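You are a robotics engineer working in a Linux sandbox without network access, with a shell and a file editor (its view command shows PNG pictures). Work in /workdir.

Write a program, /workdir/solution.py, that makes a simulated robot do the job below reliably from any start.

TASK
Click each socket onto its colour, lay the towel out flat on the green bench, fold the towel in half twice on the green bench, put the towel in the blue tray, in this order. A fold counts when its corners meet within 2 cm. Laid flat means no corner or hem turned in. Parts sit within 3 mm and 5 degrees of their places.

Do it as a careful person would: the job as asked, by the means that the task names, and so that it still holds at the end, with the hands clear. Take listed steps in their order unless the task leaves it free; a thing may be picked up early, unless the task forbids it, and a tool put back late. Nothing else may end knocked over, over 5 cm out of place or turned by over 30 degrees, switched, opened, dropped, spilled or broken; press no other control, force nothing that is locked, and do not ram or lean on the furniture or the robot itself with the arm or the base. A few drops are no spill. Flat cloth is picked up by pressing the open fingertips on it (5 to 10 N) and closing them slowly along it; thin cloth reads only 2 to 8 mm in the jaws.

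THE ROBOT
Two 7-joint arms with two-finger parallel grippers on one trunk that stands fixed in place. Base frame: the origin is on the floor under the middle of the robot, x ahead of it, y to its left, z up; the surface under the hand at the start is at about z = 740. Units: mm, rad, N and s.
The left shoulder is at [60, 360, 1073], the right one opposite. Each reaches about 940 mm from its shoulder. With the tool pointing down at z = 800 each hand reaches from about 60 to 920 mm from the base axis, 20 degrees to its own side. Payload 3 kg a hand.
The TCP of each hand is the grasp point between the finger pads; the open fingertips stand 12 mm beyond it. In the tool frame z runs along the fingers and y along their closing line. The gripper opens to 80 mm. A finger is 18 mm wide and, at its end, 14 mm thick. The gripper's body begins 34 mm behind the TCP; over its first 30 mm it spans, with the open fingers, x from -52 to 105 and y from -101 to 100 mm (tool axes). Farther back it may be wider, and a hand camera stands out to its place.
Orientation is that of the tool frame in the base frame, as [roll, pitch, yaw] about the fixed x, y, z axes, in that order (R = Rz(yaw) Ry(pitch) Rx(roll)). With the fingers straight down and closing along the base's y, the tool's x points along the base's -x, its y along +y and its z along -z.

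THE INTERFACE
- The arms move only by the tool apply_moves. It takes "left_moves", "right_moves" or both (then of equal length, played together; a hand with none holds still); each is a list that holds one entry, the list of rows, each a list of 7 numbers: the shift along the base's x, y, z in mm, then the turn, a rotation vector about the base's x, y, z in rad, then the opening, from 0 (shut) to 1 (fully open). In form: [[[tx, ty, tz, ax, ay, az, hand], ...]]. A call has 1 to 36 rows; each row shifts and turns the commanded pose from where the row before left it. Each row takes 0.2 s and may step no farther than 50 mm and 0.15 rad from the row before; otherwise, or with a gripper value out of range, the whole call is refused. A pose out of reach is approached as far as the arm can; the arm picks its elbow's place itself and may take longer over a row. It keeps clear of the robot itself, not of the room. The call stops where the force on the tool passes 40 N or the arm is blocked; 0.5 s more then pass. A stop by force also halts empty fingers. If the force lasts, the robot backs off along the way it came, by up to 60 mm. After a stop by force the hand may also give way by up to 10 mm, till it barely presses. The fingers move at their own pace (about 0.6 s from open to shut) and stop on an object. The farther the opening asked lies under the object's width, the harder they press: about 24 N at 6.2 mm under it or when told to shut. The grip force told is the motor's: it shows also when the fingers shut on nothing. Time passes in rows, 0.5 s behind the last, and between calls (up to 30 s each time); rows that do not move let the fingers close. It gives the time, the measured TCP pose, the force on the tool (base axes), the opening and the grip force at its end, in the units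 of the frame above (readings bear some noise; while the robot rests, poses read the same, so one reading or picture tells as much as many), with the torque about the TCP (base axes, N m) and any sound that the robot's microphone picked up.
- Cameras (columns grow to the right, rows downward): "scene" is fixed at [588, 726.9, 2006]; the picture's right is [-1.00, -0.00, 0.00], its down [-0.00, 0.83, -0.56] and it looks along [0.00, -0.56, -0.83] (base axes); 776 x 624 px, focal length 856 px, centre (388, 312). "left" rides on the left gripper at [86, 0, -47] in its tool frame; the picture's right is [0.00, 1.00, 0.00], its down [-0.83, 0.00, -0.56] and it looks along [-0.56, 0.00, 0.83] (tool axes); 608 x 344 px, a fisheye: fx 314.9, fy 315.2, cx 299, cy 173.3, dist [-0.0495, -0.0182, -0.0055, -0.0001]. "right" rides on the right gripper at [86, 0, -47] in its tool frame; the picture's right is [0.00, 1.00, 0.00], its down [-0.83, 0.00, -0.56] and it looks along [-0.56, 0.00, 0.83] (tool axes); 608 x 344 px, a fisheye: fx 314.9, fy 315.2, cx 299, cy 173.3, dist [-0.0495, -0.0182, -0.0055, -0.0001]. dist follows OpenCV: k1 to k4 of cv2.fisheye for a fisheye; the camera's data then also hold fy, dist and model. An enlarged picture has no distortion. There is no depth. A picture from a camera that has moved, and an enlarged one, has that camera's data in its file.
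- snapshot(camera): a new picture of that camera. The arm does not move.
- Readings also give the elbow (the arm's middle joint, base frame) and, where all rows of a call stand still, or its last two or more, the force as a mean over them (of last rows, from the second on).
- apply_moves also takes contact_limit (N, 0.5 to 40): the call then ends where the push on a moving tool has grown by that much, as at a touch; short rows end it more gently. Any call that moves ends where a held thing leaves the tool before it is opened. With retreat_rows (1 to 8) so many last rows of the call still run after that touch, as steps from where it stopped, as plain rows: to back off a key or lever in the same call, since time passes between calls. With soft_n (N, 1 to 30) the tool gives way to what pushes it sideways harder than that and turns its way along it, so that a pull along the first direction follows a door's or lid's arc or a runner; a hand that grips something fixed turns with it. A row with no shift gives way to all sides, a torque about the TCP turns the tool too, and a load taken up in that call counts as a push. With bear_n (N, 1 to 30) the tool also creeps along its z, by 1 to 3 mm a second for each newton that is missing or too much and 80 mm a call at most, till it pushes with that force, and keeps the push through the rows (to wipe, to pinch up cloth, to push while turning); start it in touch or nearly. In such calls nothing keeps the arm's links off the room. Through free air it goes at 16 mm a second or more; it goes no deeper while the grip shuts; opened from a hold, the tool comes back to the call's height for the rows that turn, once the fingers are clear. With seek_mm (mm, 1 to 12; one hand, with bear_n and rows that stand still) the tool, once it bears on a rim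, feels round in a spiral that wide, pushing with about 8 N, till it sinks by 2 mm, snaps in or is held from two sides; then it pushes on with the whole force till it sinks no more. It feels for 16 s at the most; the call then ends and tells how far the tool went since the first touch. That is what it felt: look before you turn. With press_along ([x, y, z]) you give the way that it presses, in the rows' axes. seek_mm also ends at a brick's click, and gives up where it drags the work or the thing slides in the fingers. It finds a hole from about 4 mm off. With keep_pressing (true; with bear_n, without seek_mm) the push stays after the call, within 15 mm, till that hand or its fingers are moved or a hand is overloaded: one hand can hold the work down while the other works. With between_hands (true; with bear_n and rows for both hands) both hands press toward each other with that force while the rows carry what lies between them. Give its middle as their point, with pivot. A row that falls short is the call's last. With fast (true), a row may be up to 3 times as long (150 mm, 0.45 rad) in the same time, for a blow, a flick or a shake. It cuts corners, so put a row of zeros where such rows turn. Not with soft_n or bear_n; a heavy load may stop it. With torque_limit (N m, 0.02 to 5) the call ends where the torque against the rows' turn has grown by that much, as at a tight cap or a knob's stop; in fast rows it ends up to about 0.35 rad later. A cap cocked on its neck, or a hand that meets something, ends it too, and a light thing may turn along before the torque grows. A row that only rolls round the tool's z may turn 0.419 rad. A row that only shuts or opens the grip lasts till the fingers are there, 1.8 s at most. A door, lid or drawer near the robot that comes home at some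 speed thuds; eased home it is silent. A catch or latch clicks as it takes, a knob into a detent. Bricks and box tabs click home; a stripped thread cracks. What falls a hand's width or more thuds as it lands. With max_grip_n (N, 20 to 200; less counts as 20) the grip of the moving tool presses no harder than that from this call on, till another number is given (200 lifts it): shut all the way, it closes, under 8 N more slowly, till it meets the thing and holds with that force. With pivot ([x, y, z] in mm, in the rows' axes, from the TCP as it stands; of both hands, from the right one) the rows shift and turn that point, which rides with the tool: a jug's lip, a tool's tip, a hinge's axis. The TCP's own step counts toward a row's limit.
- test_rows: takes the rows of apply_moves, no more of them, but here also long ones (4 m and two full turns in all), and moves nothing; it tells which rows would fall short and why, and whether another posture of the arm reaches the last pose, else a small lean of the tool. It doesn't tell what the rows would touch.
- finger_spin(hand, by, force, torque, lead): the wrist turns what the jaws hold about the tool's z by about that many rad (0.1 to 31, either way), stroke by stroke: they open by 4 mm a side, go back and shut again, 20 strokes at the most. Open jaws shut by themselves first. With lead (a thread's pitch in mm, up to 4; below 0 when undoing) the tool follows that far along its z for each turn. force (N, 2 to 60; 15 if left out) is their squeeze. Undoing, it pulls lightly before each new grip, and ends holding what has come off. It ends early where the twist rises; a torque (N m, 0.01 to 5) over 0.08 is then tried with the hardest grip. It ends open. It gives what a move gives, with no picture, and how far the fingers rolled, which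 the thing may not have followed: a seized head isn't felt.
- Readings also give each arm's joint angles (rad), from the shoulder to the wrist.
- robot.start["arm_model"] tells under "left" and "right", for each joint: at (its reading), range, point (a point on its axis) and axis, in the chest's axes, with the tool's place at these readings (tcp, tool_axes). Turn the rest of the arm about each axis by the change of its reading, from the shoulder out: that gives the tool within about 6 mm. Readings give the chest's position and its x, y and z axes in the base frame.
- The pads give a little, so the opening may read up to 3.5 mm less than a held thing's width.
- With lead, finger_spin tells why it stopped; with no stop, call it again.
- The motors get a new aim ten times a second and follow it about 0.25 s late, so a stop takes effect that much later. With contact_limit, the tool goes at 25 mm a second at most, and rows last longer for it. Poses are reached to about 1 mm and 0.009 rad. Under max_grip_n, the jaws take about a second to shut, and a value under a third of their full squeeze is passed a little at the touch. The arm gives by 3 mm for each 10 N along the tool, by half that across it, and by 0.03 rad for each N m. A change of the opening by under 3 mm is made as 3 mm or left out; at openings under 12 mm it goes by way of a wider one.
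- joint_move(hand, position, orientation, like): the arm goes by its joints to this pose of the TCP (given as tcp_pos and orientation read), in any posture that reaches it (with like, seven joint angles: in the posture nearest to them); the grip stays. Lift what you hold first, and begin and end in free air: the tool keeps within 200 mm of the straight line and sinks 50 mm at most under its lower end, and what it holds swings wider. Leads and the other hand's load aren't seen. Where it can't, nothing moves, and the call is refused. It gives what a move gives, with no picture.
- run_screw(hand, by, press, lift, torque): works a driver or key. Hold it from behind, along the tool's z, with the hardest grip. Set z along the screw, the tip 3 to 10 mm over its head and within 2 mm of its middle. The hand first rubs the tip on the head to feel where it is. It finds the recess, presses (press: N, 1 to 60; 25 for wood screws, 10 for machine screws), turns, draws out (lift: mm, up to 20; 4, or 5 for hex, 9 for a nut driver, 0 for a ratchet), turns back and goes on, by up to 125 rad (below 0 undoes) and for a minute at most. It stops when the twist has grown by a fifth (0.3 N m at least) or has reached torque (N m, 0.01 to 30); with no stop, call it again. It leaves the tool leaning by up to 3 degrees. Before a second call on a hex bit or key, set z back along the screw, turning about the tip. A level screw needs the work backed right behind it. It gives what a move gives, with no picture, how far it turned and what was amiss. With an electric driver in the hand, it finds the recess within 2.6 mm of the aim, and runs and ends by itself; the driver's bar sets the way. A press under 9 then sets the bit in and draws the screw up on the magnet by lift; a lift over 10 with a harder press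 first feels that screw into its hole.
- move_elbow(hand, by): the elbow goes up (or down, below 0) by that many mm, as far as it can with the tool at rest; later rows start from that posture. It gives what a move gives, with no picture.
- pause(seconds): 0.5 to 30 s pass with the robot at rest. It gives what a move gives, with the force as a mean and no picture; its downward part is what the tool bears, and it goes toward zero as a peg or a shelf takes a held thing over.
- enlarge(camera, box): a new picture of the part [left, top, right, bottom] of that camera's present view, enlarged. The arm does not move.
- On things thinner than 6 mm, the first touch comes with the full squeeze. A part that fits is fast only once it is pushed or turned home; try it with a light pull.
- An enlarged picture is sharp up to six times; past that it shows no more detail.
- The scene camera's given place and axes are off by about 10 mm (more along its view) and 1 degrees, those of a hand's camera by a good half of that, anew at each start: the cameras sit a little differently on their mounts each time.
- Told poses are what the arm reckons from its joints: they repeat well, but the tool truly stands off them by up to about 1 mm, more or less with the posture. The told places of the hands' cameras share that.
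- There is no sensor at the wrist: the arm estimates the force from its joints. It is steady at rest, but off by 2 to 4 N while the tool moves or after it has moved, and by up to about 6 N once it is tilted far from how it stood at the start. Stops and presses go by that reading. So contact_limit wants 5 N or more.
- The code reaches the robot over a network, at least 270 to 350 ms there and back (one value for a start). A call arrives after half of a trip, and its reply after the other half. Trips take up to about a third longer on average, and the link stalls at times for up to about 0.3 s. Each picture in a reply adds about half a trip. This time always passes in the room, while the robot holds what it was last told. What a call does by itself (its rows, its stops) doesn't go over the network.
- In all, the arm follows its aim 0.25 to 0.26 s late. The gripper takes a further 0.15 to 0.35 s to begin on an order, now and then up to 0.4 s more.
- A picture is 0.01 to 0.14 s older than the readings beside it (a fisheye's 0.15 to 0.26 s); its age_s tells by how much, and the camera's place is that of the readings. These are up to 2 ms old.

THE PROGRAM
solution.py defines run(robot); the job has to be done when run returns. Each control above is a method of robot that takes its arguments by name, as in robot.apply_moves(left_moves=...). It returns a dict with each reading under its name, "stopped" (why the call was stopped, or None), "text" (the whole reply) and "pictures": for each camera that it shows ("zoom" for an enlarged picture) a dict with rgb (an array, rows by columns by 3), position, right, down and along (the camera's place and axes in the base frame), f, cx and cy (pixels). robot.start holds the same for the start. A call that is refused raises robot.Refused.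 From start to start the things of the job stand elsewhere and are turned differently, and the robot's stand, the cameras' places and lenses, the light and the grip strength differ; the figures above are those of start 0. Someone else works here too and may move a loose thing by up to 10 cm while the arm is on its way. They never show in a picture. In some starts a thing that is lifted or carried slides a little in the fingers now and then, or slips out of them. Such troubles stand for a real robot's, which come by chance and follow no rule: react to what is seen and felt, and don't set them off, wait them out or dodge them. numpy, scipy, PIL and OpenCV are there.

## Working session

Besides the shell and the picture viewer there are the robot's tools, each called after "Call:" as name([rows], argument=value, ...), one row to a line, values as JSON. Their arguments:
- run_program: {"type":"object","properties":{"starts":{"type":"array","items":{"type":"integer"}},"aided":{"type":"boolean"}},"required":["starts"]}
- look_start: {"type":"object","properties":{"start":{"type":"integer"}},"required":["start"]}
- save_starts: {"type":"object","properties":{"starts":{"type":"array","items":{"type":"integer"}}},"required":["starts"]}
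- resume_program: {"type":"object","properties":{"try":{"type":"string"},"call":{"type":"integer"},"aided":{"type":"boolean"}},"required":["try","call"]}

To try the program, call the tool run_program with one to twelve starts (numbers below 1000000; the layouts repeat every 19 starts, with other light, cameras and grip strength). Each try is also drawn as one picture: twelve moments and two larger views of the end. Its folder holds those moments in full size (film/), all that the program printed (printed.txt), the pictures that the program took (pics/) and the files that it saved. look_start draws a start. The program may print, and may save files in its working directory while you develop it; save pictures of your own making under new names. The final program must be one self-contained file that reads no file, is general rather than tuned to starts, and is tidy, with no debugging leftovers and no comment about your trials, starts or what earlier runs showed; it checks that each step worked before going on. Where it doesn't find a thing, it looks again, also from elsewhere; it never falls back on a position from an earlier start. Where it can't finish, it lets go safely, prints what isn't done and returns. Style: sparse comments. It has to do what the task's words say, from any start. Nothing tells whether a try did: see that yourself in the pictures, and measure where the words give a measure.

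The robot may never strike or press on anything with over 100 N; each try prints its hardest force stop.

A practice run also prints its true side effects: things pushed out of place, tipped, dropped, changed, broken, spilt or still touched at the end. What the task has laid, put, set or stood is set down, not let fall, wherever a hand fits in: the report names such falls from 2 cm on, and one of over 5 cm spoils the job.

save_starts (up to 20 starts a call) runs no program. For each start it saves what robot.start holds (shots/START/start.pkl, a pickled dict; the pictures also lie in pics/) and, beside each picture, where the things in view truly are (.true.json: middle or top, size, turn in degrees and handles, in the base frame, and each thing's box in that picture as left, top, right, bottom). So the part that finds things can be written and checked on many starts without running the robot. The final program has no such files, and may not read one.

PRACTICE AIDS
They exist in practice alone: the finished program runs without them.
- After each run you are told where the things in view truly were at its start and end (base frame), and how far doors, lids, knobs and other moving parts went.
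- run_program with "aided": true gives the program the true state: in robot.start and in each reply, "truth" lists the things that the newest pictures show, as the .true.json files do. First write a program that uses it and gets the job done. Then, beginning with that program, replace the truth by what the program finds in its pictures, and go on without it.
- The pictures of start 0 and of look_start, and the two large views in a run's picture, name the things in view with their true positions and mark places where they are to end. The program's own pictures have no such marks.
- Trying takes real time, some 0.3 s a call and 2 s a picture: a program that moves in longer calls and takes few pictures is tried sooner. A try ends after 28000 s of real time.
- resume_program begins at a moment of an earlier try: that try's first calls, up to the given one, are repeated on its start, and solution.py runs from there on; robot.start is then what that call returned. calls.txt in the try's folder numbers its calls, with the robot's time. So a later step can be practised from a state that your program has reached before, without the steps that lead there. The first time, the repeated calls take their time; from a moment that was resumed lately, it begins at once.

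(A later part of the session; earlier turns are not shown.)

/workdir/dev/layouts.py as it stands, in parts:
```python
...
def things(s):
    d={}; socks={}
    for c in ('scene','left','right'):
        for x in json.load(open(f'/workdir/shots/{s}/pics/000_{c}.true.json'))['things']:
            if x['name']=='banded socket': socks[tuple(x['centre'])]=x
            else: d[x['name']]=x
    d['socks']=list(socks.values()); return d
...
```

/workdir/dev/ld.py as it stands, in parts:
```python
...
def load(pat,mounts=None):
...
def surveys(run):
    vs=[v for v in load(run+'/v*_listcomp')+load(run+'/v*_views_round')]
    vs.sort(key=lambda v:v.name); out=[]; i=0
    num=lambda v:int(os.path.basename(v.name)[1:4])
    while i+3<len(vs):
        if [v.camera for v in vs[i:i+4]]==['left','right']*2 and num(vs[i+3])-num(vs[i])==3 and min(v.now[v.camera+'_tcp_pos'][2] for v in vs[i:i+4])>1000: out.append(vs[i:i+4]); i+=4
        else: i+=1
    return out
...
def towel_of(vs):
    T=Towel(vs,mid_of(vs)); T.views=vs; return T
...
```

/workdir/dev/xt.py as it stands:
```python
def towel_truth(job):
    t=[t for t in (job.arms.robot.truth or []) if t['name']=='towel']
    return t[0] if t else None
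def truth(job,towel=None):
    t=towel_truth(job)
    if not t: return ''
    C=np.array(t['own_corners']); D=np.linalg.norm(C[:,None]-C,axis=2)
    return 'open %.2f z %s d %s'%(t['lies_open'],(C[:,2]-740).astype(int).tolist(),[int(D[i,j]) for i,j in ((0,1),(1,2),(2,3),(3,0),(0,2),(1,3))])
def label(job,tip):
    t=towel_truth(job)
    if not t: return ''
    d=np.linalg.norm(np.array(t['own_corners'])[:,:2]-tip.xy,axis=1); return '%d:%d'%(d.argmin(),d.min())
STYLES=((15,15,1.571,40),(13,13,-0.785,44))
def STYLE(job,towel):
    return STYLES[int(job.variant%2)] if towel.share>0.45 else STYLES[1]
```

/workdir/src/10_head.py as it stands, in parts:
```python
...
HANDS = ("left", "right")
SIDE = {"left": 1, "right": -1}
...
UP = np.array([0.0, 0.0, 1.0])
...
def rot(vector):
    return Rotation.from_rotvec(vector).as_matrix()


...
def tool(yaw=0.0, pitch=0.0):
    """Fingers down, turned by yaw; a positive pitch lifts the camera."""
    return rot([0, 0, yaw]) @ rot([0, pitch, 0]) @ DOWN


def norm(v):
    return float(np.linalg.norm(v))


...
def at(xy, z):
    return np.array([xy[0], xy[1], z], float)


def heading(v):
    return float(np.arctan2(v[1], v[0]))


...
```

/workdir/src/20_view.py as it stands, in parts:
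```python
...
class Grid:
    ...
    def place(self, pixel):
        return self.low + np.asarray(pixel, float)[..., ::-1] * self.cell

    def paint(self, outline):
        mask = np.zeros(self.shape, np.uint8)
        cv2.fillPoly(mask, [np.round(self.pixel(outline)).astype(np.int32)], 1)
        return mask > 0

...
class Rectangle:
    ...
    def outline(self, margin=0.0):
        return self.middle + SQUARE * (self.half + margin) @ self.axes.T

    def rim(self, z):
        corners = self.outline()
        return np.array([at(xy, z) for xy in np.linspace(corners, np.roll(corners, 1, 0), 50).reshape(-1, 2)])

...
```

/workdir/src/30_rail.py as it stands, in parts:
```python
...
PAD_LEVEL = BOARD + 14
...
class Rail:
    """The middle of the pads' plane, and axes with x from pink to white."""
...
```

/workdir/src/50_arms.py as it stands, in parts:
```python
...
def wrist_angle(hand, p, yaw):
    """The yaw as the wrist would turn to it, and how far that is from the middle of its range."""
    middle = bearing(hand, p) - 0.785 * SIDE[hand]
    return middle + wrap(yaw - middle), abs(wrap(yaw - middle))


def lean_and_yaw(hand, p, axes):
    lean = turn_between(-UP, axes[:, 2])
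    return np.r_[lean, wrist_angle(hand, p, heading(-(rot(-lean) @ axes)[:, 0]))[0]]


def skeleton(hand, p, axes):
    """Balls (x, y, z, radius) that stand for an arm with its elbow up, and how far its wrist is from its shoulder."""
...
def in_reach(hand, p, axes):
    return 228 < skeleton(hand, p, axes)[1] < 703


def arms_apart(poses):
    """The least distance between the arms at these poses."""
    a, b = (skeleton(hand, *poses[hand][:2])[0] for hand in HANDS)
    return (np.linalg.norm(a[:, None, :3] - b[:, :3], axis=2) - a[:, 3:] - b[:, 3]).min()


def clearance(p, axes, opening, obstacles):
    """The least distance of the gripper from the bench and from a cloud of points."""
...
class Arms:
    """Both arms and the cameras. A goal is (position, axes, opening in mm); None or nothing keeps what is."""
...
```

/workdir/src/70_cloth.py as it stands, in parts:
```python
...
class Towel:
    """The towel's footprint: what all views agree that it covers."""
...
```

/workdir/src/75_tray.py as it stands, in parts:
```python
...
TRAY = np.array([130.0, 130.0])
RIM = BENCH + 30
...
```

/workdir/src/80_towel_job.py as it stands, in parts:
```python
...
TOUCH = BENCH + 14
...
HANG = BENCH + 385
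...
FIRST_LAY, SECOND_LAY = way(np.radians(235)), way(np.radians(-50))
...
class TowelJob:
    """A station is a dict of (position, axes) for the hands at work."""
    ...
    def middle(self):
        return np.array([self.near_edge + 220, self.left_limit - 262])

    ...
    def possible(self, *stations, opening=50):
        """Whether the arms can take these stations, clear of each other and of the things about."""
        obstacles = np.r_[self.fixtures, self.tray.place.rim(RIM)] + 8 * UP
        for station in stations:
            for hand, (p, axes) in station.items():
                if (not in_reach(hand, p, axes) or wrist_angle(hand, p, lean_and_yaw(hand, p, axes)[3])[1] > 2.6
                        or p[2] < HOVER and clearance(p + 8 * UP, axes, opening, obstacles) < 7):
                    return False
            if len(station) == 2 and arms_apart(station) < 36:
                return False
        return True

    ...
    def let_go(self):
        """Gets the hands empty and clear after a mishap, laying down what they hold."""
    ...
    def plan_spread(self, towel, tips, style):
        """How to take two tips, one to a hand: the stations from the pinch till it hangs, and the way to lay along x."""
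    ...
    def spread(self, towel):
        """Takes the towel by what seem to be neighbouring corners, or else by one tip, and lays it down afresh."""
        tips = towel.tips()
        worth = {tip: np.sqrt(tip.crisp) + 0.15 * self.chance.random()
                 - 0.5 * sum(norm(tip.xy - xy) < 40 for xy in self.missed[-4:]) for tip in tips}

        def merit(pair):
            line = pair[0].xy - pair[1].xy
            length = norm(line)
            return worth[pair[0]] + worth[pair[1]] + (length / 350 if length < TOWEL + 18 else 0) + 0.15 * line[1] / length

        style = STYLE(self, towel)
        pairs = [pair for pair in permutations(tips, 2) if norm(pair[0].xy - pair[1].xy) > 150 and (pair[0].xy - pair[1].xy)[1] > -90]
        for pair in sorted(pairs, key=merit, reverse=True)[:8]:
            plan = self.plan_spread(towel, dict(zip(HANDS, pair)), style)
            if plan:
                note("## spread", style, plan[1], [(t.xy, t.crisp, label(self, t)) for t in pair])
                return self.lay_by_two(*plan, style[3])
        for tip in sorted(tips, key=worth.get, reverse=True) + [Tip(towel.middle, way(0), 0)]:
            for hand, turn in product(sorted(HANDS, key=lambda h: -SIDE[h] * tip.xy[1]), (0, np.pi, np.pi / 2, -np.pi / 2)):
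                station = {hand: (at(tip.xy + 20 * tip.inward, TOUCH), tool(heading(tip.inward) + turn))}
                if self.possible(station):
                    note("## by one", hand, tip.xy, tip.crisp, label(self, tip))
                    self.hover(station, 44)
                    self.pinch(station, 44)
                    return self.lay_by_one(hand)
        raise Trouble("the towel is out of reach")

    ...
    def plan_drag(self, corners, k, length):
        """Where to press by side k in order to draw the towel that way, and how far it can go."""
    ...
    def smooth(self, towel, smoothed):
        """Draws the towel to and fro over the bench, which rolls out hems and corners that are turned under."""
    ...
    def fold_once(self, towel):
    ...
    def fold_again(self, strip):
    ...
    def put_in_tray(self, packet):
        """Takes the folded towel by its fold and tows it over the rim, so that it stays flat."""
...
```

View /workdir/dev/v.png

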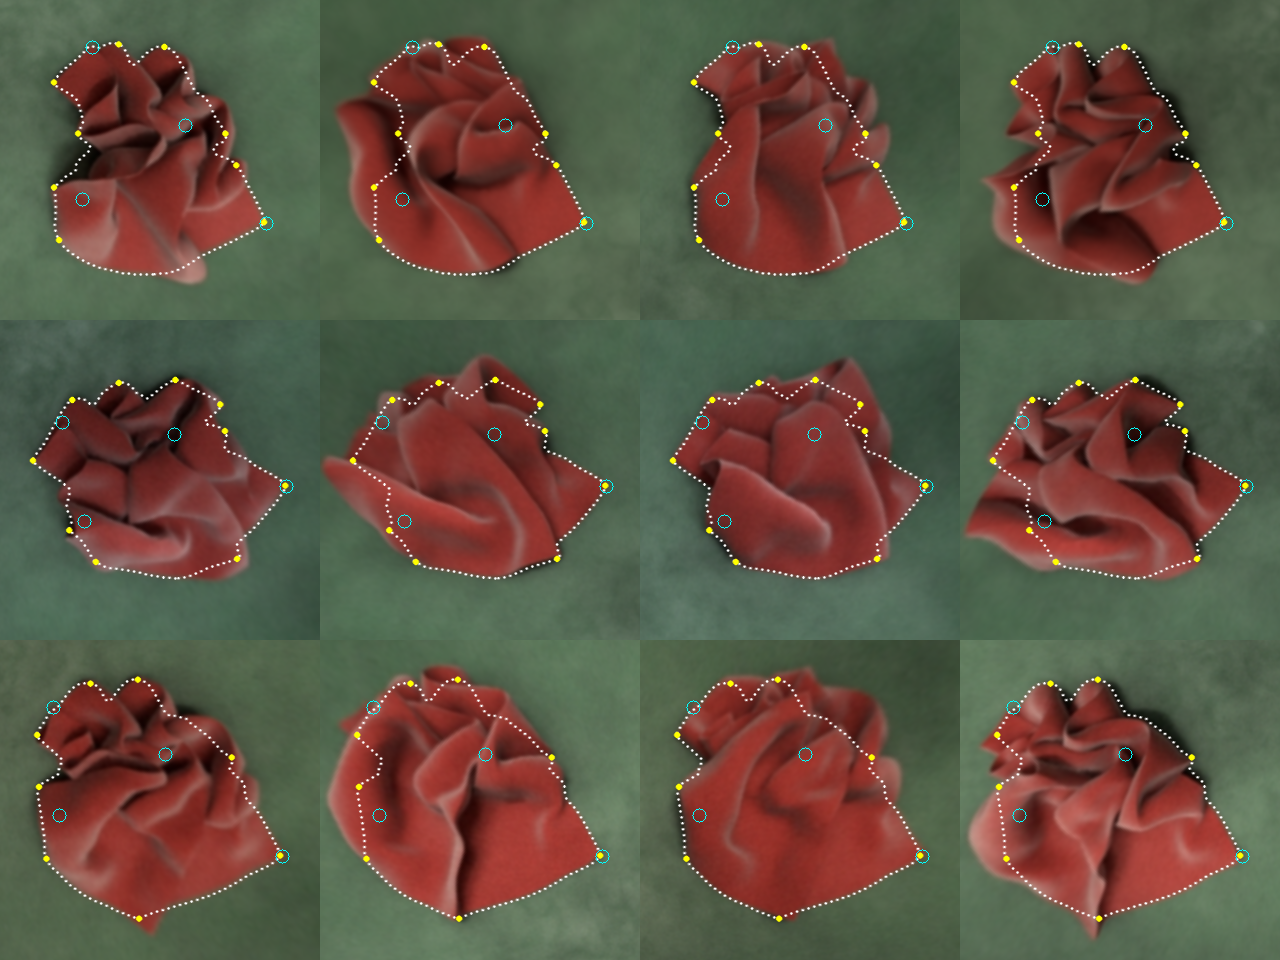

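```bash
cd /workdir; cat > dev/mock.py <<'E'
exec(open('/workdir/dev/ld.py').read()); exec(open('/workdir/dev/xt.py').read())
sys.path.insert(0,'/workdir/dev'); import layouts
class Fake:
    class Refused(Exception): pass
    truth=None
    def __init__(s,n):
        s.start=pickle.load(open(f'/workdir/shots/{n}/start.pkl','rb')); s.now=dict(s.start); s.calls=0; s.rows=0; s.worst=999; s.verbose=False
    def apply_moves(s,**kw):
        s.calls+=1; now=dict(s.now); n=len(next(v for k,v in kw.items() if 'moves' in k)[0]); s.rows+=n
        assert 1<=n<=36
        P={h:[np.array(now[h+'_tcp_pos'],float),Rotation.from_euler('xyz',now[h+'_orientation']).as_matrix()] for h in HANDS}
        for i in range(n):
            for h in HANDS:
                if h+'_moves' in kw:
                    r=np.array(kw[h+'_moves'][0][i]); assert len(kw[h+'_moves'][0])==n and norm(r[:3])<=50 and norm(r[3:6])<=0.15 and 0<=r[6]<=1,r
                    P[h]=[P[h][0]+r[:3],rot(r[3:6])@P[h][1]]; now[h+'_gripper_width']=max(80*r[6],2.4); now[h+'_grip_force']=30
                    if not in_reach(h,*P[h]): print('   !reach',h,P[h][0],round(skeleton(h,*P[h])[1]),sys._getframe(3).f_code.co_name,sys._getframe(4).f_code.co_name)
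            a=arms_apart(P)
            if a<20: print('   !apart',round(a),P['left'][0],P['right'][0],sys._getframe(3).f_code.co_name,sys._getframe(4).f_code.co_name)
            if kw.get('contact_limit')==5 and norm(P['left'][0]-P['right'][0])>340: break
        for h in HANDS:
            now[h+'_tcp_pos']=P[h][0].tolist(); now[h+'_orientation']=Rotation.from_matrix(P[h][1]).as_euler('xyz').tolist()
        now['stopped']=None; s.now=now; return now
    def pause(s,**k): return s.now
class Paint:
    name='x'
    def __init__(s,poly): s.poly=poly
    def flatten(s,grid,z):
        return np.where(grid.paint(s.poly)[...,None],[150.,40,40],[60.,110,70]),np.ones(grid.shape)
def painted(poly): return Towel([Paint(poly)]*2,np.mean(poly,0))
def make_job(n):
    d=layouts.things(n); arms=Arms(Fake(n)); arms.straighten=lambda h:None
    r=d['socket rail']; b=d['socket board']; t=d['blue tray']; g=d['green bench']
    rail=Rail(at(r['centre'],PAD_LEVEL),rot([0,0,np.radians(r['yaw']+90)])); board=Rectangle(b['centre'][:2],np.radians(b['yaw']+90),[170,90])
    job=TowelJob(arms,rail,board); job.variant=0; job.near_edge=g['top'][0]-405-5
    job.tray.place=Rectangle([job.middle[0]+20,min(job.left_limit-645,t['centre'][1])],0,TRAY); job.tray.find=lambda xy:None
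    job.check_unmoved=lambda *a:True; job.check_in_tray=lambda:None; arms.look=lambda *a:Paint(None)
    job.views_round0=job.views_round
    return job
E
cat > dev/q.py <<'E'
exec(open('/workdir/dev/mock.py').read())
for r in ('033_start13','033_start4','033_start1'):
    vs=surveys(r)[-1]; T=towel_of(vs); job=make_job(int(r.split('start')[1])); print(r,job.middle,job.left_limit,job.near_edge)
    tips=sorted(T.tips(),key=lambda t:-t.crisp)
    def poss(*st,opening=50):
        obstacles = np.r_[job.fixtures, job.tray.place.rim(RIM)] + 8 * UP
        print('    ',len(st),[[ (round(skeleton(h,p,a)[1]),round(wrist_angle(h,p,lean_and_yaw(h,p,a)[3])[1],1),round(clearance(p+8*UP,a,opening,obstacles))) for h,(p,a) in s.items()]+([round(arms_apart(s))] if len(s)==2 else []) for s in st])
        return TowelJob.possible(job,*st,opening=opening)
    job.possible=poss
    print(job.plan_spread(T,{'left':tips[1],'right':tips[0]},STYLES[1]) is not None)
E
python3 dev/q.py
```

```text
033_start13 [580.   -33.88] 228.1219111288562 360.0
     1 [[(611, np.float64(1.1), 12)]]
     1 [[(471, np.float64(1.6), 12)]]
     7 [[(611, np.float64(1.1), 12), (471, np.float64(1.6), 12), 39], [(587, np.float64(1.0), 99), (458, np.float64(1.4), 99), 33], [(580, np.float64(0.9), 99), (468, np.float64(1.2), 99), 30], [(575, np.float64(0.8), 99), (481, np.float64(1.0), 99), 31], [(572, np.float64(0.7), 99), (497, np.float64(0.8), 99), 36], [(571, np.float64(0.6), 99), (515, np.float64(0.6), 99), 46], [(571, np.float64(0.5), 99), (533, np.float64(0.4), 99), 60]]
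False
033_start4 [580.   -59.77] 202.22622931078791 360.0
     1 [[(555, np.float64(1.4), 12)]]
     1 [[(495, np.float64(1.0), 12)]]
     7 [[(555, np.float64(1.4), 12), (495, np.float64(1.0), 12), 26], [(541, np.float64(1.3), 99), (480, np.float64(0.9), 99), 24], [(545, np.float64(1.1), 99), (485, np.float64(0.8), 99), 24], [(552, np.float64(1.0), 99), (494, np.float64(0.7), 99), 28], [(561, np.float64(0.8), 99), (504, np.float64(0.6), 99), 35], [(570, np.float64(0.7), 99), (515, np.float64(0.5), 99), 46], [(580, np.float64(0.5), 99), (527, np.float64(0.3), 99), 60]]
False
033_start1 [ 480.  -222.6] 39.39882885104992 260.0
     1 [[(566, np.float64(0.3), 12)]]
     1 [[(286, np.float64(1.1), 12)]]
     1 [[(286, np.float64(2.0), 12)]]
     7 [[(566, np.float64(0.3), 12), (286, np.float64(1.1), 12), -14], [(550, np.float64(0.1), 99), (280, np.float64(1.2), 99), -3], [(553, np.float64(0.1), 99), (307, np.float64(1.3), 99), 8], [(561, np.float64(0.2), 99), (336, np.float64(1.4), 99), 21], [(572, np.float64(0.4), 99), (365, np.float64(1.5), 99), 33], [(586, np.float64(0.6), 99), (392, np.float64(1.5), 99), 46], [(602, np.float64(0.7), 99), (418, np.float64(1.6), 99), 60]]
     7 [[(566, np.float64(0.3), 12), (286, np.float64(2.0), 12), -14], [(550, np.float64(0.1), 99), (280, np.float64(1.9), 99), -3], [(553, np.float64(0.1), 99), (307, np.float64(1.8), 99), 8], [(561, np.float64(0.2), 99), (336, np.float64(1.8), 99), 21], [(572, np.float64(0.4), 99), (365, np.float64(1.7), 99), 33], [(586, np.float64(0.6), 99), (392, np.float64(1.6), 99), 46], [(602, np.float64(0.7), 99), (418, np.float64(1.5), 99), 60]]
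False
```

```bash
cd /workdir; python3 - <<'E'
import glob,re,collections
R=collections.defaultdict(list)
for d in sorted(glob.glob('runs/016*')):
    L=[l for l in open(d+'/log.txt') if re.match('(##|pinched|STATE|TROUBLE|taut)',l)]
    for i,l in enumerate(L):
        if l.startswith('##'):
            w=l.split(); nxt=[x for x in L[i+1:i+5]]
            st=[x for x in nxt if x.startswith('STATE')]
            R[w[1]].append((w[2:],L[i-1].split()[3],[x.strip()[7:] for x in nxt[:2] if x.startswith(('pinched','taut'))],st[0].split()[3] if st else None))
for k,v in R.items():
    print(k)
    for x in v: print('  ',' '.join(x[0]),'|',x[1],x[2],x[3])
E
```

```text
diag28
   0 drag 10 None 3 False True 1 | 0.29 [' (2.00 0.00)'] 0.31
   0 drag 10 None 3 False True 1 | 0.31 [' (7.00 0.00)'] 0.32
   0 back 10 None 2 False True -1 | 0.69 [' (7.20 2.40)', '7.10 (3.60 2.20)'] 0.36
   4 back 10 2 1 False False 1 | 0.91 [' (2.50 0.00)'] 0.90
   4 back 10 3 0 False False -1 | 0.91 [' (0.00 2.40)'] 0.91
   4 drag 25 2 3 True True -1 | 0.25 [' (2.50 2.20)', '8.80 (2.50 2.20)'] 0.82
   0 drag 25 None 2 False True 1 | 0.91 [' (2.20 2.20)', '1.70 (2.20 2.20)'] 0.50
   4 drag 25 1 2 False False -1 | 0.50 [' (0.00 12.20)'] 0.50
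   4 drag 10 0 3 False True 1 | 0.84 [' (2.50 0.00)'] 0.84
   0 drag 25 0 3 False True 1 | 0.84 [' (2.20 0.00)'] 0.87
   0 drag 25 2 3 False True -1 | 0.25 [' (3.30 0.00)'] 0.27
   4 back 10 2 3 False True -1 | 0.27 [' (2.40 2.40)', '0.30 (2.40 0.00)'] 0.29
   0 drag 25 None 0 False True 1 | 0.83 [] 0.83
   0 back 10 None 0 False False 1 | 0.82 [' (0.00 2.40)'] 0.83
   4 drag 25 None 3 False True 1 | 0.22 [' (1.60 0.00)'] 0.23
   0 back 25 2 3 True True -1 | 0.88 [' (2.50 0.00)'] 0.88
diag38
   0 drag 25 None 3 False True -1 | 0.32 [' (2.20 2.20)', '9.60 (2.20 2.20)'] 0.63
   4 drag 10 0 3 False True 1 | 0.63 [' (6.20 2.20)', '1.30 (3.00 2.20)'] 0.69
   4 back 25 3 2 True False 1 | 0.36 [' (2.20 3.20)', '1.50 (2.20 3.20)'] 0.82
   4 back 25 3 2 True False 1 | 0.84 [' (2.00 4.00)', '3.80 (2.00 4.00)'] 0.87
   4 drag 10 3 2 True False 1 | 0.92 [' (0.00 2.60)'] 0.92
   4 back 25 3 2 True False 1 | 0.92 [' (2.20 2.80)', '9.80 (2.20 2.80)'] 0.93
   4 back 25 2 None True False -1 | 0.48 [' (2.60 3.20)', '2.40 (2.50 3.20)'] 0.75
   0 drag 25 2 1 False False 1 | 0.92 [' (2.50 0.00)'] 0.90
   0 drag 25 2 1 True False 1 | 0.90 [' (2.50 0.00)'] 0.90
   0 back 25 0 1 False False -1 | 0.50 [] 0.50
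   4 back 10 0 1 False False -1 | 0.50 [] 0.50
   4 drag 10 0 3 False False -1 | 0.50 [] 0.50
   4 back 25 1 2 False False -1 | 0.50 [' (3.60 4.70)', '0.80 (2.20 4.70)'] 0.84
   4 drag 25 0 3 False True 1 | 0.87 [' (2.50 0.00)'] 0.89
   4 back 10 0 3 False True 1 | 0.89 [' (2.50 2.20)', '8.91 (2.50 2.20)'] 0.81
   0 drag 10 None 3 False True 1 | 0.25 [' (4.60 2.80)', '8.41 (4.60 3.00)'] 0.38
   0 drag 25 0 3 True False -1 | 0.38 [' (2.00 2.80)', '7.00 (2.00 2.80)'] 0.63
   0 back 25 1 0 True True -1 | 0.63 [' (6.80 7.60)', '1.81 (2.60 0.00)'] 0.27
   0 back 25 None 0 False True 1 | 0.83 [' (0.00 2.70)'] 0.82
   4 drag 10 2 None False False 1 | 0.83 [' (2.40 0.00)'] 0.82
   4 drag 10 2 None False False 1 | 0.82 [' (2.40 0.00)'] 0.82
   0 back 25 2 3 False True -1 | 0.25 [' (3.50 2.10)', '3.60 (3.20 2.10)'] 0.37
   4 drag 10 2 3 True True -1 | 0.62 [' (2.50 2.50)', '4.11 (2.20 2.20)'] 0.93
   0 back 10 2 3 True True -1 | 0.90 [' (2.50 2.20)', '6.30 (2.80 2.20)'] 0.91
x24
   4 back 25 3 2 True False 1 | 0.82 [' (2.40 0.00)'] 0.84
   4 back 10 2 1 False False 1 | 0.86 [' (2.10 0.00)'] 0.88
   4 drag 10 1 2 True False -1 | 0.82 [' (1.80 10.40)', '5.90 (1.80 2.20)'] 0.91
   0 back 10 0 3 True True 1 | 0.81 [' (1.40 2.50)', '7.20 (1.40 2.50)'] 0.95
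x15
   4 drag 25 0 None True False -1 | 0.87 [' (1.60 2.40)', '1.20 (1.60 2.40)'] 0.92
   0 drag 10 2 1 True True 1 | 0.75 [' (1.90 2.50)', '8.70 (1.90 2.20)'] 0.91
   4 drag 10 2 1 False True 1 | 0.90 [' (2.60 2.80)', '4.20 (2.50 2.90)'] 0.94
   4 drag 25 3 0 False False -1 | 0.94 [' (2.80 2.30)', '9.70 (2.70 2.30)'] 0.86
diag20
   4 drag 10 3 2 True False 1 | 0.92 [' (0.00 2.40)'] 0.92
   0 back 25 3 2 True False 1 | 0.92 [' (0.00 2.40)'] 0.92
   4 drag 25 None 0 False True 1 | 0.83 [] 0.83
   4 drag 25 1 0 False False 1 | 0.89 [' (0.00 2.20)'] 0.92
tip
   4 drag 25 None 3 False True 1 | 0.26 [' (2.40 2.90)', '1.00 (2.50 2.90)'] 0.48
   0 back 25 2 1 True True 1 | 0.92 [' (2.10 2.80)', '0.00 (2.40 2.80)'] 0.94
   0 back 10 2 1 False True 1 | 0.88 [' (5.10 2.90)', '2.10 (1.90 2.90)'] 0.91
   4 drag 10 3 2 False False -1 | 0.50 [' (2.90 3.20)', '2.93 (2.90 2.90)'] 0.50
   4 drag 25 2 None False False -1 | 0.29 [' (3.00 2.70)', '0.60 (1.80 3.00)'] 0.83
   0 back 10 2 0 False False -1 | 0.82 [] 0.82
   0 drag 25 None 0 False False 1 | 0.82 [] 0.82
   4 back 10 None 0 False False -1 | 0.83 [] 0.83
   4 back 25 None 0 False False 1 | 0.82 [] 0.82
   0 back 10 None 0 False False 1 | 0.82 [] 0.82
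   4 drag 10 None None False False 1 | 0.23 [' (1.90 2.50)', '6.70 (1.90 2.50)'] 0.62
   4 back 10 1 0 True False 1 | 0.93 [' (2.50 5.30)', '6.40 (2.50 2.20)'] 0.87
   4 drag 10 2 3 True True -1 | 0.88 [' (1.90 2.50)', '4.60 (1.90 2.50)'] 0.93
   0 drag 10 1 0 False False 1 | 0.91 [' (2.80 1.90)', '4.20 (2.80 1.90)'] 0.92
   4 back 25 2 3 True True -1 | 0.92 [' (1.90 1.90)', '9.50 (1.90 1.90)'] 0.92
y24
   4 drag 10 2 1 False False 1 | 0.94 [' (2.00 0.00)'] 0.92
   4 back 10 3 0 False False -1 | 0.91 [' (0.00 0.00)'] 0.92
   4 drag 25 2 3 True True -1 | 0.87 [' (9.00 1.60)', '7.71 (2.50 1.60)'] 0.88
   0 back 25 2 3 False False -1 | 0.93 [' (2.20 0.00)'] 0.90
   4 back 25 2 3 False False -1 | 0.92 [' (2.50 1.90)', '6.10 (2.50 1.90)'] 0.89
```

```bash
cd /workdir; python3 - <<'E'
p='src/80_towel_job.py'; s=open(p).read()
s=s.replace("(0, np.pi, np.pi / 2, -np.pi / 2)):\n                station = {hand: (at(tip.xy + 20 * tip.inward","(1.57, -1.57, 0.8, -0.8, 2.35, -2.35)):\n                station = {hand: (at(tip.xy + 18 * tip.inward")
s=s.replace("arms_apart(station) < 36","arms_apart(station) < 25")
open(p,'w').write(s)
E
cat > dev/dry.py <<'E'
exec(open('/workdir/dev/mock.py').read())
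log=[]
def note(*a): log.append(a)
for n in map(int,sys.argv[1:] or range(19)):
    job=make_job(n); print('layout',n,job.middle,job.near_edge,round(job.left_limit),job.tray.place.middle)
    def survey(poly):
        def f():
            job.views_round0(job.middle,350); return painted(poly)
        return f
    for off,ang in (((0,0),0),((20,0),0.1),((-20,0),-0.1)):
      try:
        sq=Rectangle(job.middle+off,ang,[187,187]).outline(); T=painted(sq)
        job.spread(T); job.survey=survey(sq); job.survey(); log.clear()
        for k in range(4):
            st,sh=job.plan_drag(T.corners,k,80); print('   drag',np.round(T.normals[k]),st and list(st),sh if sh is None else round(norm(sh)),end=';')
        print()
        job.smooth(T,[])
        job.survey=survey(Rectangle(job.middle+[10,0]+off,heading(FIRST_LAY)+ang/2,[93,187]).outline()); S=job.fold_once(T)
        job.survey=survey(Rectangle(job.middle+[-40,40]+off,heading(SECOND_LAY),[93,93]).outline()); P=job.fold_again(S)
        job.put_in_tray(P)
      except Trouble as e: print('   TROUBLE',off,e,[l[0] for l in log][-1:]); job.let_go()
E
python3 dev/dry.py 2>&1 | cut -c1-200 | uniq | head -150
```

```text
layout 0 [ 480.  -186.6] 260.0 75 [ 500.  -569.6]
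   drag [0. 1.] ['right'] 50;   drag [-1. -0.] ['left'] 50;   drag [ 0. -1.] ['right'] 60;   drag [ 1. -0.] ['left', 'right'] 80;
   !reach right [ 370.79 -391.53  881.43] 225 travel hover
   !reach right [ 360.86 -389.89  884.29] 215 travel hover
   !reach right [ 350.93 -388.24  887.14] 205 travel hover
   !reach right [ 341.  -386.6  890. ] 196 travel hover
   !reach right [ 341.   -343.32  879.29] 194 travel hover
   !reach right [ 341.   -300.03  868.57] 199 travel hover
   !reach right [ 341.   -256.74  857.86] 212 travel hover
   drag [-0.  1.] ['right'] 40;   drag [-1. -0.] ['left'] 50;   drag [ 0. -1.] ['right'] 40;   drag [1. 0.] ['left', 'right'] 80;
   !reach right [ 308.03 -206.2   780.  ] 221 withdraw drag
   !reach right [ 308.03 -206.2   805.  ] 213 withdraw drag
   !reach right [ 308.03 -206.2   830.  ] 207 withdraw drag
   !reach right [ 308.03 -206.2   850.  ] 204 withdraw drag
   !reach right [ 308.03 -206.2   850.  ] 204 travel hover
   !reach right [ 324.94 -220.08  853.08] 212 travel hover
   !reach right [ 341.85 -233.96  856.15] 221 travel hover
   drag [-1.  0.] None None;   drag [-0. -1.] ['left', 'right'] 40;   drag [ 1. -0.] ['left', 'right'] 70;   drag [0. 1.] ['right'] 40;
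layout 1 [ 480.  -222.6] 260.0 39 [ 500.  -605.6]
   drag [0. 1.] ['right'] 60;   drag [-1. -0.] ['left'] 50;   drag [-0. -1.] ['right'] 60;   drag [ 1. -0.] ['right'] 80;
   !reach right [ 359.53 -425.67  884.67] 219 travel hover
   !reach right [ 350.27 -424.13  887.33] 210 travel hover
   !reach right [ 341.  -422.6  890. ] 201 travel hover
   !reach right [ 341.   -379.32  879.29] 194 travel hover
   !reach right [ 341.   -336.03  868.57] 194 travel hover
   !reach right [ 341.   -292.74  857.86] 201 travel hover
   !reach right [ 341.   -249.46  847.14] 215 travel hover
   !reach right [ 297.13 -144.48  924.  ] 226 follow carry
   !reach right [ 304.18 -152.89  922.86] 226 follow carry
   !reach right [ 311.24 -161.3   921.72] 226 follow carry
   !reach right [ 319.94 -171.67  918.35] 226 follow carry
   !reach right [ 328.64 -182.04  914.97] 226 follow carry
   !reach right [ 337.69 -192.82  909.49] 227 follow carry
   !reach right [ 358.22 -440.39  887.86] 222 travel hover
   !reach right [ 347.32 -422.6   890.  ] 207 travel hover
   !reach right [ 347.32 -416.45  852.5 ] 205 travel hover
   !reach right [ 347.32 -410.3   815.  ] 210 travel hover
   !reach right [ 347.32 -410.3   790.5 ] 217 travel touch
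   !reach right [ 347.32 -410.3   766.  ] 227 travel touch
   !reach right [ 347.32 -410.3   784.  ] 220 follow carry
   !reach right [ 352.8  -409.14  814.37] 215 follow carry
   !reach right [ 358.28 -407.98  844.73] 215 follow carry
   !reach right [ 363.77 -406.82  875.1 ] 220 follow carry
   !reach right [ 359.49 -393.09  918.57] 220 follow carry
   !reach right [ 347.74 -393.09  902.48] 205 follow carry
   !reach right [ 339.01 -393.09  886.  ] 194 follow carry
   !reach right [ 330.29 -393.09  869.52] 184 follow carry
   !reach right [ 321.56 -393.09  853.05] 176 follow carry
   !reach right [ 316.19 -393.09  837.21] 173 follow carry
   !reach right [ 310.81 -393.09  821.37] 171 follow carry
   !reach right [ 305.44 -393.09  805.54] 171 follow carry
   !reach right [ 302.72 -393.09  786.27] 176 follow carry
   !reach right [ 300.   -393.09  767.  ] 183 follow carry
   !reach right [ 300.   -393.09  767.  ] 183 release lay_by_two
   !reach right [ 294.   -393.09  773.  ] 175 release lay_by_two
   !reach right [ 288.   -393.09  779.  ] 167 release lay_by_two
   !reach right [ 283.67 -393.09  790.  ] 158 release lay_by_two
   !reach right [ 279.33 -393.09  801.  ] 149 release lay_by_two
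   !reach right [ 275.   -393.09  812.  ] 140 release lay_by_two
   !reach right [ 275.   -393.09  830.  ] 134 withdraw release
   !reach right [ 275.   -418.09  840.  ] 137 withdraw release
   !reach right [ 275.   -443.09  850.  ] 143 withdraw release
   !reach right [ 275.   -443.09  860.  ] 143 views_round f
   !reach right [ 283.25 -436.44  884.52] 149 views_round f
   !reach right [ 291.51 -429.79  909.04] 160 views_round f
   !reach right [ 299.76 -423.13  933.56] 174 views_round f
   !reach right [ 308.02 -416.48  958.08] 190 views_round f
   !reach right [ 316.27 -409.83  982.6 ] 209 views_round f
   drag [-0.  1.] ['right'] 40;   drag [-1. -0.] ['left'] 50;   drag [ 0. -1.] ['right'] 40;   drag [1. 0.] ['left', 'right'] 70;
   !reach right [ 297.25 -144.41  924.  ] 226 follow carry
   !reach right [ 304.3  -152.82  922.86] 226 follow carry
   !reach right [ 311.36 -161.23  921.72] 226 follow carry
   !reach right [ 320.06 -171.59  918.35] 226 follow carry
   !reach right [ 328.76 -181.96  914.97] 226 follow carry
   !reach right [ 337.81 -192.75  909.49] 227 follow carry
   drag [-1.  0.] None None;   drag [-0. -1.] ['right'] 40;   drag [ 1. -0.] ['right'] 80;   drag [0. 1.] ['right'] 40;
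   !reach right [ 297.09 -144.55  924.  ] 226 follow carry
   !reach right [ 304.15 -152.96  922.86] 226 follow carry
   !reach right [ 311.21 -161.37  921.72] 226 follow carry
   !reach right [ 319.91 -171.73  918.35] 226 follow carry
   !reach right [ 328.61 -182.1   914.97] 226 follow carry
   !reach right [ 337.66 -192.89  909.49] 227 follow carry
layout 2 [ 480.   -239.92] 260.0 22 [ 500.   -622.92]
   drag [0. 1.] ['right'] 60;   drag [-1. -0.] ['left'] 50;   drag [-0. -1.] ['right'] 60;   drag [1. 0.] ['right'] 80;
   !reach right [ 359.53 -442.99  884.67] 224 travel hover
   !reach right [ 350.27 -441.46  887.33] 215 travel hover
   !reach right [ 341.   -439.92  890.  ] 206 travel hover
   !reach right [ 341.   -396.64  879.29] 196 travel hover
   !reach right [ 341.   -353.35  868.57] 193 travel hover
   !reach right [ 341.   -310.06  857.86] 198 travel hover
   !reach right [ 341.   -266.78  847.14] 209 travel hover
   !reach right [ 341.   -223.49  836.43] 226 travel hover
   TROUBLE (0, 0) the towel lies where it cannot be folded ['## fold 2']
   !reach right [ 347.32 -439.92  890.  ] 212 travel hover
   !reach right [ 347.32 -433.77  852.5 ] 209 travel hover
   !reach right [ 347.32 -427.62  815.  ] 213 travel hover
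   !reach right [ 347.32 -427.62  790.5 ] 220 travel touch
   !reach right [ 347.32 -427.62  784.  ] 223 follow carry
   !reach right [ 352.8  -426.46  814.37] 218 follow carry
   !reach right [ 358.28 -425.3   844.73] 218 follow carry
   !reach right [ 363.77 -424.14  875.1 ] 223 follow carry
   !reach right [ 357.11 -410.41  918.57] 220 follow carry
   !reach right [ 345.83 -410.41  902.48] 206 follow carry
   !reach right [ 337.45 -410.41  886.  ] 195 follow carry
   !reach right [ 329.08 -410.41  869.52] 186 follow carry
   !reach right [ 320.7  -410.41  853.05] 178 follow carry
   !reach right [ 312.96 -410.41  829.29] 174 follow carry
   !reach right [ 305.22 -410.41  805.54] 173 follow carry
   !reach right [ 302.61 -410.41  786.27] 179 follow carry
   !reach right [ 300.   -410.41  767.  ] 186 follow carry
   !reach right [ 300.   -410.41  767.  ] 186 release lay_by_two
   !reach right [ 294.   -410.41  773.  ] 178 release lay_by_two
   !reach right [ 288.   -410.41  779.  ] 170 release lay_by_two
   !reach right [ 283.67 -410.41  790.  ] 160 release lay_by_two
   !reach right [ 279.33 -410.41  801.  ] 152 release lay_by_two
   !reach right [ 275.   -410.41  812.  ] 143 release lay_by_two
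   !reach right [ 275.   -410.41  830.  ] 138 withdraw release
   !reach right [ 275.   -435.41  840.  ] 142 withdraw release
   !reach right [ 275.   -460.41  850.  ] 150 withdraw release
   !reach right [ 275.   -460.41  860.  ] 149 views_round f
   !reach right [ 283.32 -453.69  884.64] 155 views_round f
   !reach right [ 291.64 -446.98  909.29] 165 views_round f
   !reach right [ 299.96 -440.26  933.93] 178 views_round f
   !reach right [ 308.28 -433.55  958.58] 194 views_round f
   !reach right [ 316.6  -426.83  983.22] 212 views_round f
   drag [-0.  1.] ['right'] 40;   drag [-1. -0.] ['left'] 50;   drag [ 0. -1.] ['right'] 40;   drag [1. 0.] ['right'] 80;
   TROUBLE (20, 0) the towel lies where it cannot be folded ['## fold 2']
   drag [-1.  0.] None None;   drag [-0. -1.] ['right'] 40;   drag [ 1. -0.] ['right'] 80;   drag [0. 1.] ['left', 'right'] 40;
   TROUBLE (-20, 0) the towel lies where it cannot be folded ['## fold 2']
layout 3 [ 480. -182.] 260.0 80 [ 500. -565.]
   drag [-0.  1.] ['right'] 50;   drag [-1. -0.] ['left'] 50;   drag [-0. -1.] ['right'] 60;   drag [ 1. -0.] ['left', 'right'] 80;
   !reach right [ 370.79 -386.93  881.43] 224 travel hover
   !reach right [ 360.86 -385.29  884.29] 215 travel hover
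   !reach right [ 350.93 -383.64  887.14] 205 travel hover
   !reach right [ 341. -382.  890.] 195 travel hover
   !reach right [ 341.   -338.71  879.29] 194 travel hover
   !reach right [ 341.   -295.43  868.57] 200 travel hover
   !reach right [ 341.   -252.14  857.86] 213 travel hover
   !reach right [ 369.01 -408.46  902.48] 228 follow carry
   !reach right [ 360.06 -408.46  886.  ] 217 follow carry
   !reach right [ 351.1  -408.46  869.52] 207 follow carry
   !reach right [ 342.14 -408.46  853.05] 199 follow carry
   !reach right [ 336.62 -408.46  837.21] 195 follow carry
   !reach right [ 331.1  -408.46  821.37] 193 follow carry
   !reach right [ 325.59 -408.46  805.54] 192 follow carry
   !reach right [ 322.79 -408.46  786.27] 196 follow carry
   !reach right [ 320.   -408.46  767.  ] 202 follow carry
   !reach right [ 320.   -408.46  767.  ] 202 release lay_by_two
   !reach right [ 314.   -408.46  773.  ] 194 release lay_by_two
   !reach right [ 308.   -408.46  779.  ] 186 release lay_by_two
```

```bash
cd /workdir; cat > dev/q.py <<'E'
exec(open('/workdir/dev/mock.py').read())
for n in range(19):
    job=make_job(n); y=job.middle[1]; d=layouts.things(n); g=d['green bench']
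    out=[]
    for z in (TOUCH,880,HANG):
        ok=[x for x in range(200,950,5) if all(in_reach(h,np.array([x,y+SIDE[h]*171,z]),tool()) for h in HANDS)]
        out.append((ok[0],ok[-1]))
    print(n,job.near_edge,round(job.left_limit),round(y),out,'right edge',g['top'][1]-640,'tray',np.round(d['blue tray']['centre'][:2]),round(job.tray.place.middle[1]),'board x',d['socket board']['centre'][0], 'towel',d['towel']['centre'][:2])
E
python3 dev/q.py; python3 - <<'E'
import pickle,numpy as np
s=pickle.load(open('/workdir/shots/0/start.pkl','rb'))
for j in s['arm_model']['right']['joints'] if 'joints' in s['arm_model']['right'] else s['arm_model']['right'].items(): print(j)
E
```

```text
0 260.0 75 -187 [(350, 745), (380, 755), (200, 695)] right edge -800.0 tray [ 487. -468.] -570 board x 467.0 towel [445.0, -216.0]
1 260.0 39 -223 [(345, 720), (375, 735), (200, 675)] right edge -800.0 tray [ 443. -479.] -606 board x 461.0 towel [481.0, -207.0]
2 260.0 22 -240 [(345, 710), (375, 720), (200, 660)] right edge -800.0 tray [ 447. -415.] -623 board x 469.0 towel [466.0, -168.0]
3 260.0 80 -182 [(350, 745), (380, 755), (200, 700)] right edge -800.0 tray [ 505. -515.] -565 board x 465.0 towel [434.0, -137.0]
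4 360.0 202 -60 [(320, 800), (350, 810), (200, 755)] right edge -650.0 tray [ 612. -366.] -443 board x 566.0 towel [607.0, -27.0]
('at', [0.21991, -0.05201, 0.09215, 2.14047, 0.00524, 1.05261, 0.3084])
('range', [[-2.86234, 2.86234], [-1.72788, 1.72788], [-2.86234, 2.86234], [0.10472, 3.03687], [-2.86234, 2.86234], [-0.57596, 3.12414], [-3.64774, 2.07694]])
('point', [[60.0, -360.0, 0.0], [60.0, -360.0, 0.0], [44.0, -363.6, 315.6], [122.4, -338.3, 319.8], [479.0, -223.9, 201.4], [479.0, -223.9, 201.4], [562.8, -197.2, 94.4]])
('axis', [[0.0, 0.0, 1.0], [-0.2181, 0.9759, 0.0], [-0.0507, -0.0113, 0.9987], [-0.3068, 0.9518, -0.0048], [0.8277, 0.2643, -0.4951], [-0.3043, 0.9526, -0.0002], [0.0002, -0.0001, -1.0]])
('slides', [False, False, False, False, False, False, False])
('tcp', [562.9, -197.2, -5.6])
('tool_axes', [[-1.0, -0.0008, -0.0002], [-0.0008, 1.0, -0.0001], [0.0002, -0.0001, -1.0]])Traceback (most recent call last):
  File "/workdir/dev/q.py", line 3, in <module>
    job=make_job(n); y=job.middle[1]; d=layouts.things(n); g=d['green bench']
  File "<string>", line 33, in make_job
KeyError: 'blue tray'
```

```bash
cd /workdir; cat >> dev/layouts.py <<'E'
_things=things
def things(s):
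    import os
    d=_things(s)
    for k in range(1,4):
        if os.path.exists(f'/workdir/shots/{s+19*k}'):
            for n,x in _things(s+19*k).items(): d.setdefault(n,x)
    if 'blue tray' not in d and 'towel tray' in d: d['blue tray']=dict(d['towel tray'],centre=d['towel tray']['top'])
    d.setdefault('blue tray',dict(centre=[520,-450,755],yaw=0))
    return d
E
python3 dev/q.py
```

```text
0 260.0 75 -187 [(350, 745), (380, 755), (200, 695)] right edge -800.0 tray [ 487. -468.] -570 board x 467.0 towel [445.0, -216.0]
1 260.0 39 -223 [(345, 720), (375, 735), (200, 675)] right edge -800.0 tray [ 443. -479.] -606 board x 461.0 towel [481.0, -207.0]
2 260.0 22 -240 [(345, 710), (375, 720), (200, 660)] right edge -800.0 tray [ 447. -415.] -623 board x 469.0 towel [466.0, -168.0]
3 260.0 80 -182 [(350, 745), (380, 755), (200, 700)] right edge -800.0 tray [ 505. -515.] -565 board x 465.0 towel [434.0, -137.0]
4 360.0 202 -60 [(320, 800), (350, 810), (200, 755)] right edge -650.0 tray [ 612. -366.] -443 board x 566.0 towel [607.0, -27.0]
5 360.0 116 -146 [(345, 765), (375, 775), (200, 720)] right edge -750.0 tray [ 606. -496.] -529 board x 561.0 towel [517.0, -169.0]
6 310.0 88 -174 [(350, 750), (380, 760), (200, 705)] right edge -750.0 tray [ 485. -439.] -557 board x 515.0 towel [516.0, -120.0]
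7 360.0 104 -158 [(345, 760), (375, 770), (200, 715)] right edge -750.0 tray [ 578. -475.] -541 board x 565.0 towel [534.0, -50.0]
8 310.0 127 -135 [(345, 770), (375, 780), (200, 725)] right edge -750.0 tray [ 496. -450.] -518 board x 526.0 towel [508.0, -52.0]
9 310.0 130 -132 [(345, 770), (375, 780), (200, 725)] right edge -750.0 tray [ 498. -428.] -515 board x 515.0 towel [526.0, -78.0]
10 260.0 55 -207 [(350, 730), (380, 740), (200, 685)] right edge -750.0 tray [ 431. -357.] -590 board x 458.0 towel [466.0, -118.0]
11 310.0 73 -189 [(350, 740), (380, 750), (200, 695)] right edge -800.0 tray [ 461. -510.] -572 board x 525.0 towel [523.0, -182.0]
12 360.0 230 -32 [(300, 810), (335, 815), (200, 765)] right edge -650.0 tray [ 566. -374.] -415 board x 565.0 towel [560.0, 15.0]
13 360.0 228 -34 [(305, 805), (335, 815), (200, 765)] right edge -650.0 tray [ 568. -329.] -417 board x 565.0 towel [610.0, -14.0]
14 260.0 93 -169 [(350, 755), (375, 765), (200, 705)] right edge -800.0 tray [ 475. -482.] -552 board x 479.0 towel [420.0, -139.0]
15 310.0 132 -130 [(345, 770), (370, 780), (200, 725)] right edge -750.0 tray [ 551. -476.] -513 board x 508.0 towel [521.0, -100.0]
16 260.0 163 -99 [(335, 785), (365, 795), (200, 740)] right edge -700.0 tray [ 472. -396.] -482 board x 457.0 towel [513.0, -98.0]
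17 310.0 214 -48 [(310, 805), (345, 810), (200, 760)] right edge -650.0 tray [ 560. -373.] -431 board x 507.0 towel [555.0, -10.0]
18 260.0 80 -182 [(350, 745), (380, 755), (200, 700)] right edge -800.0 tray [ 496. -483.] -565 board x 465.0 towel [517.0, -145.0]
```

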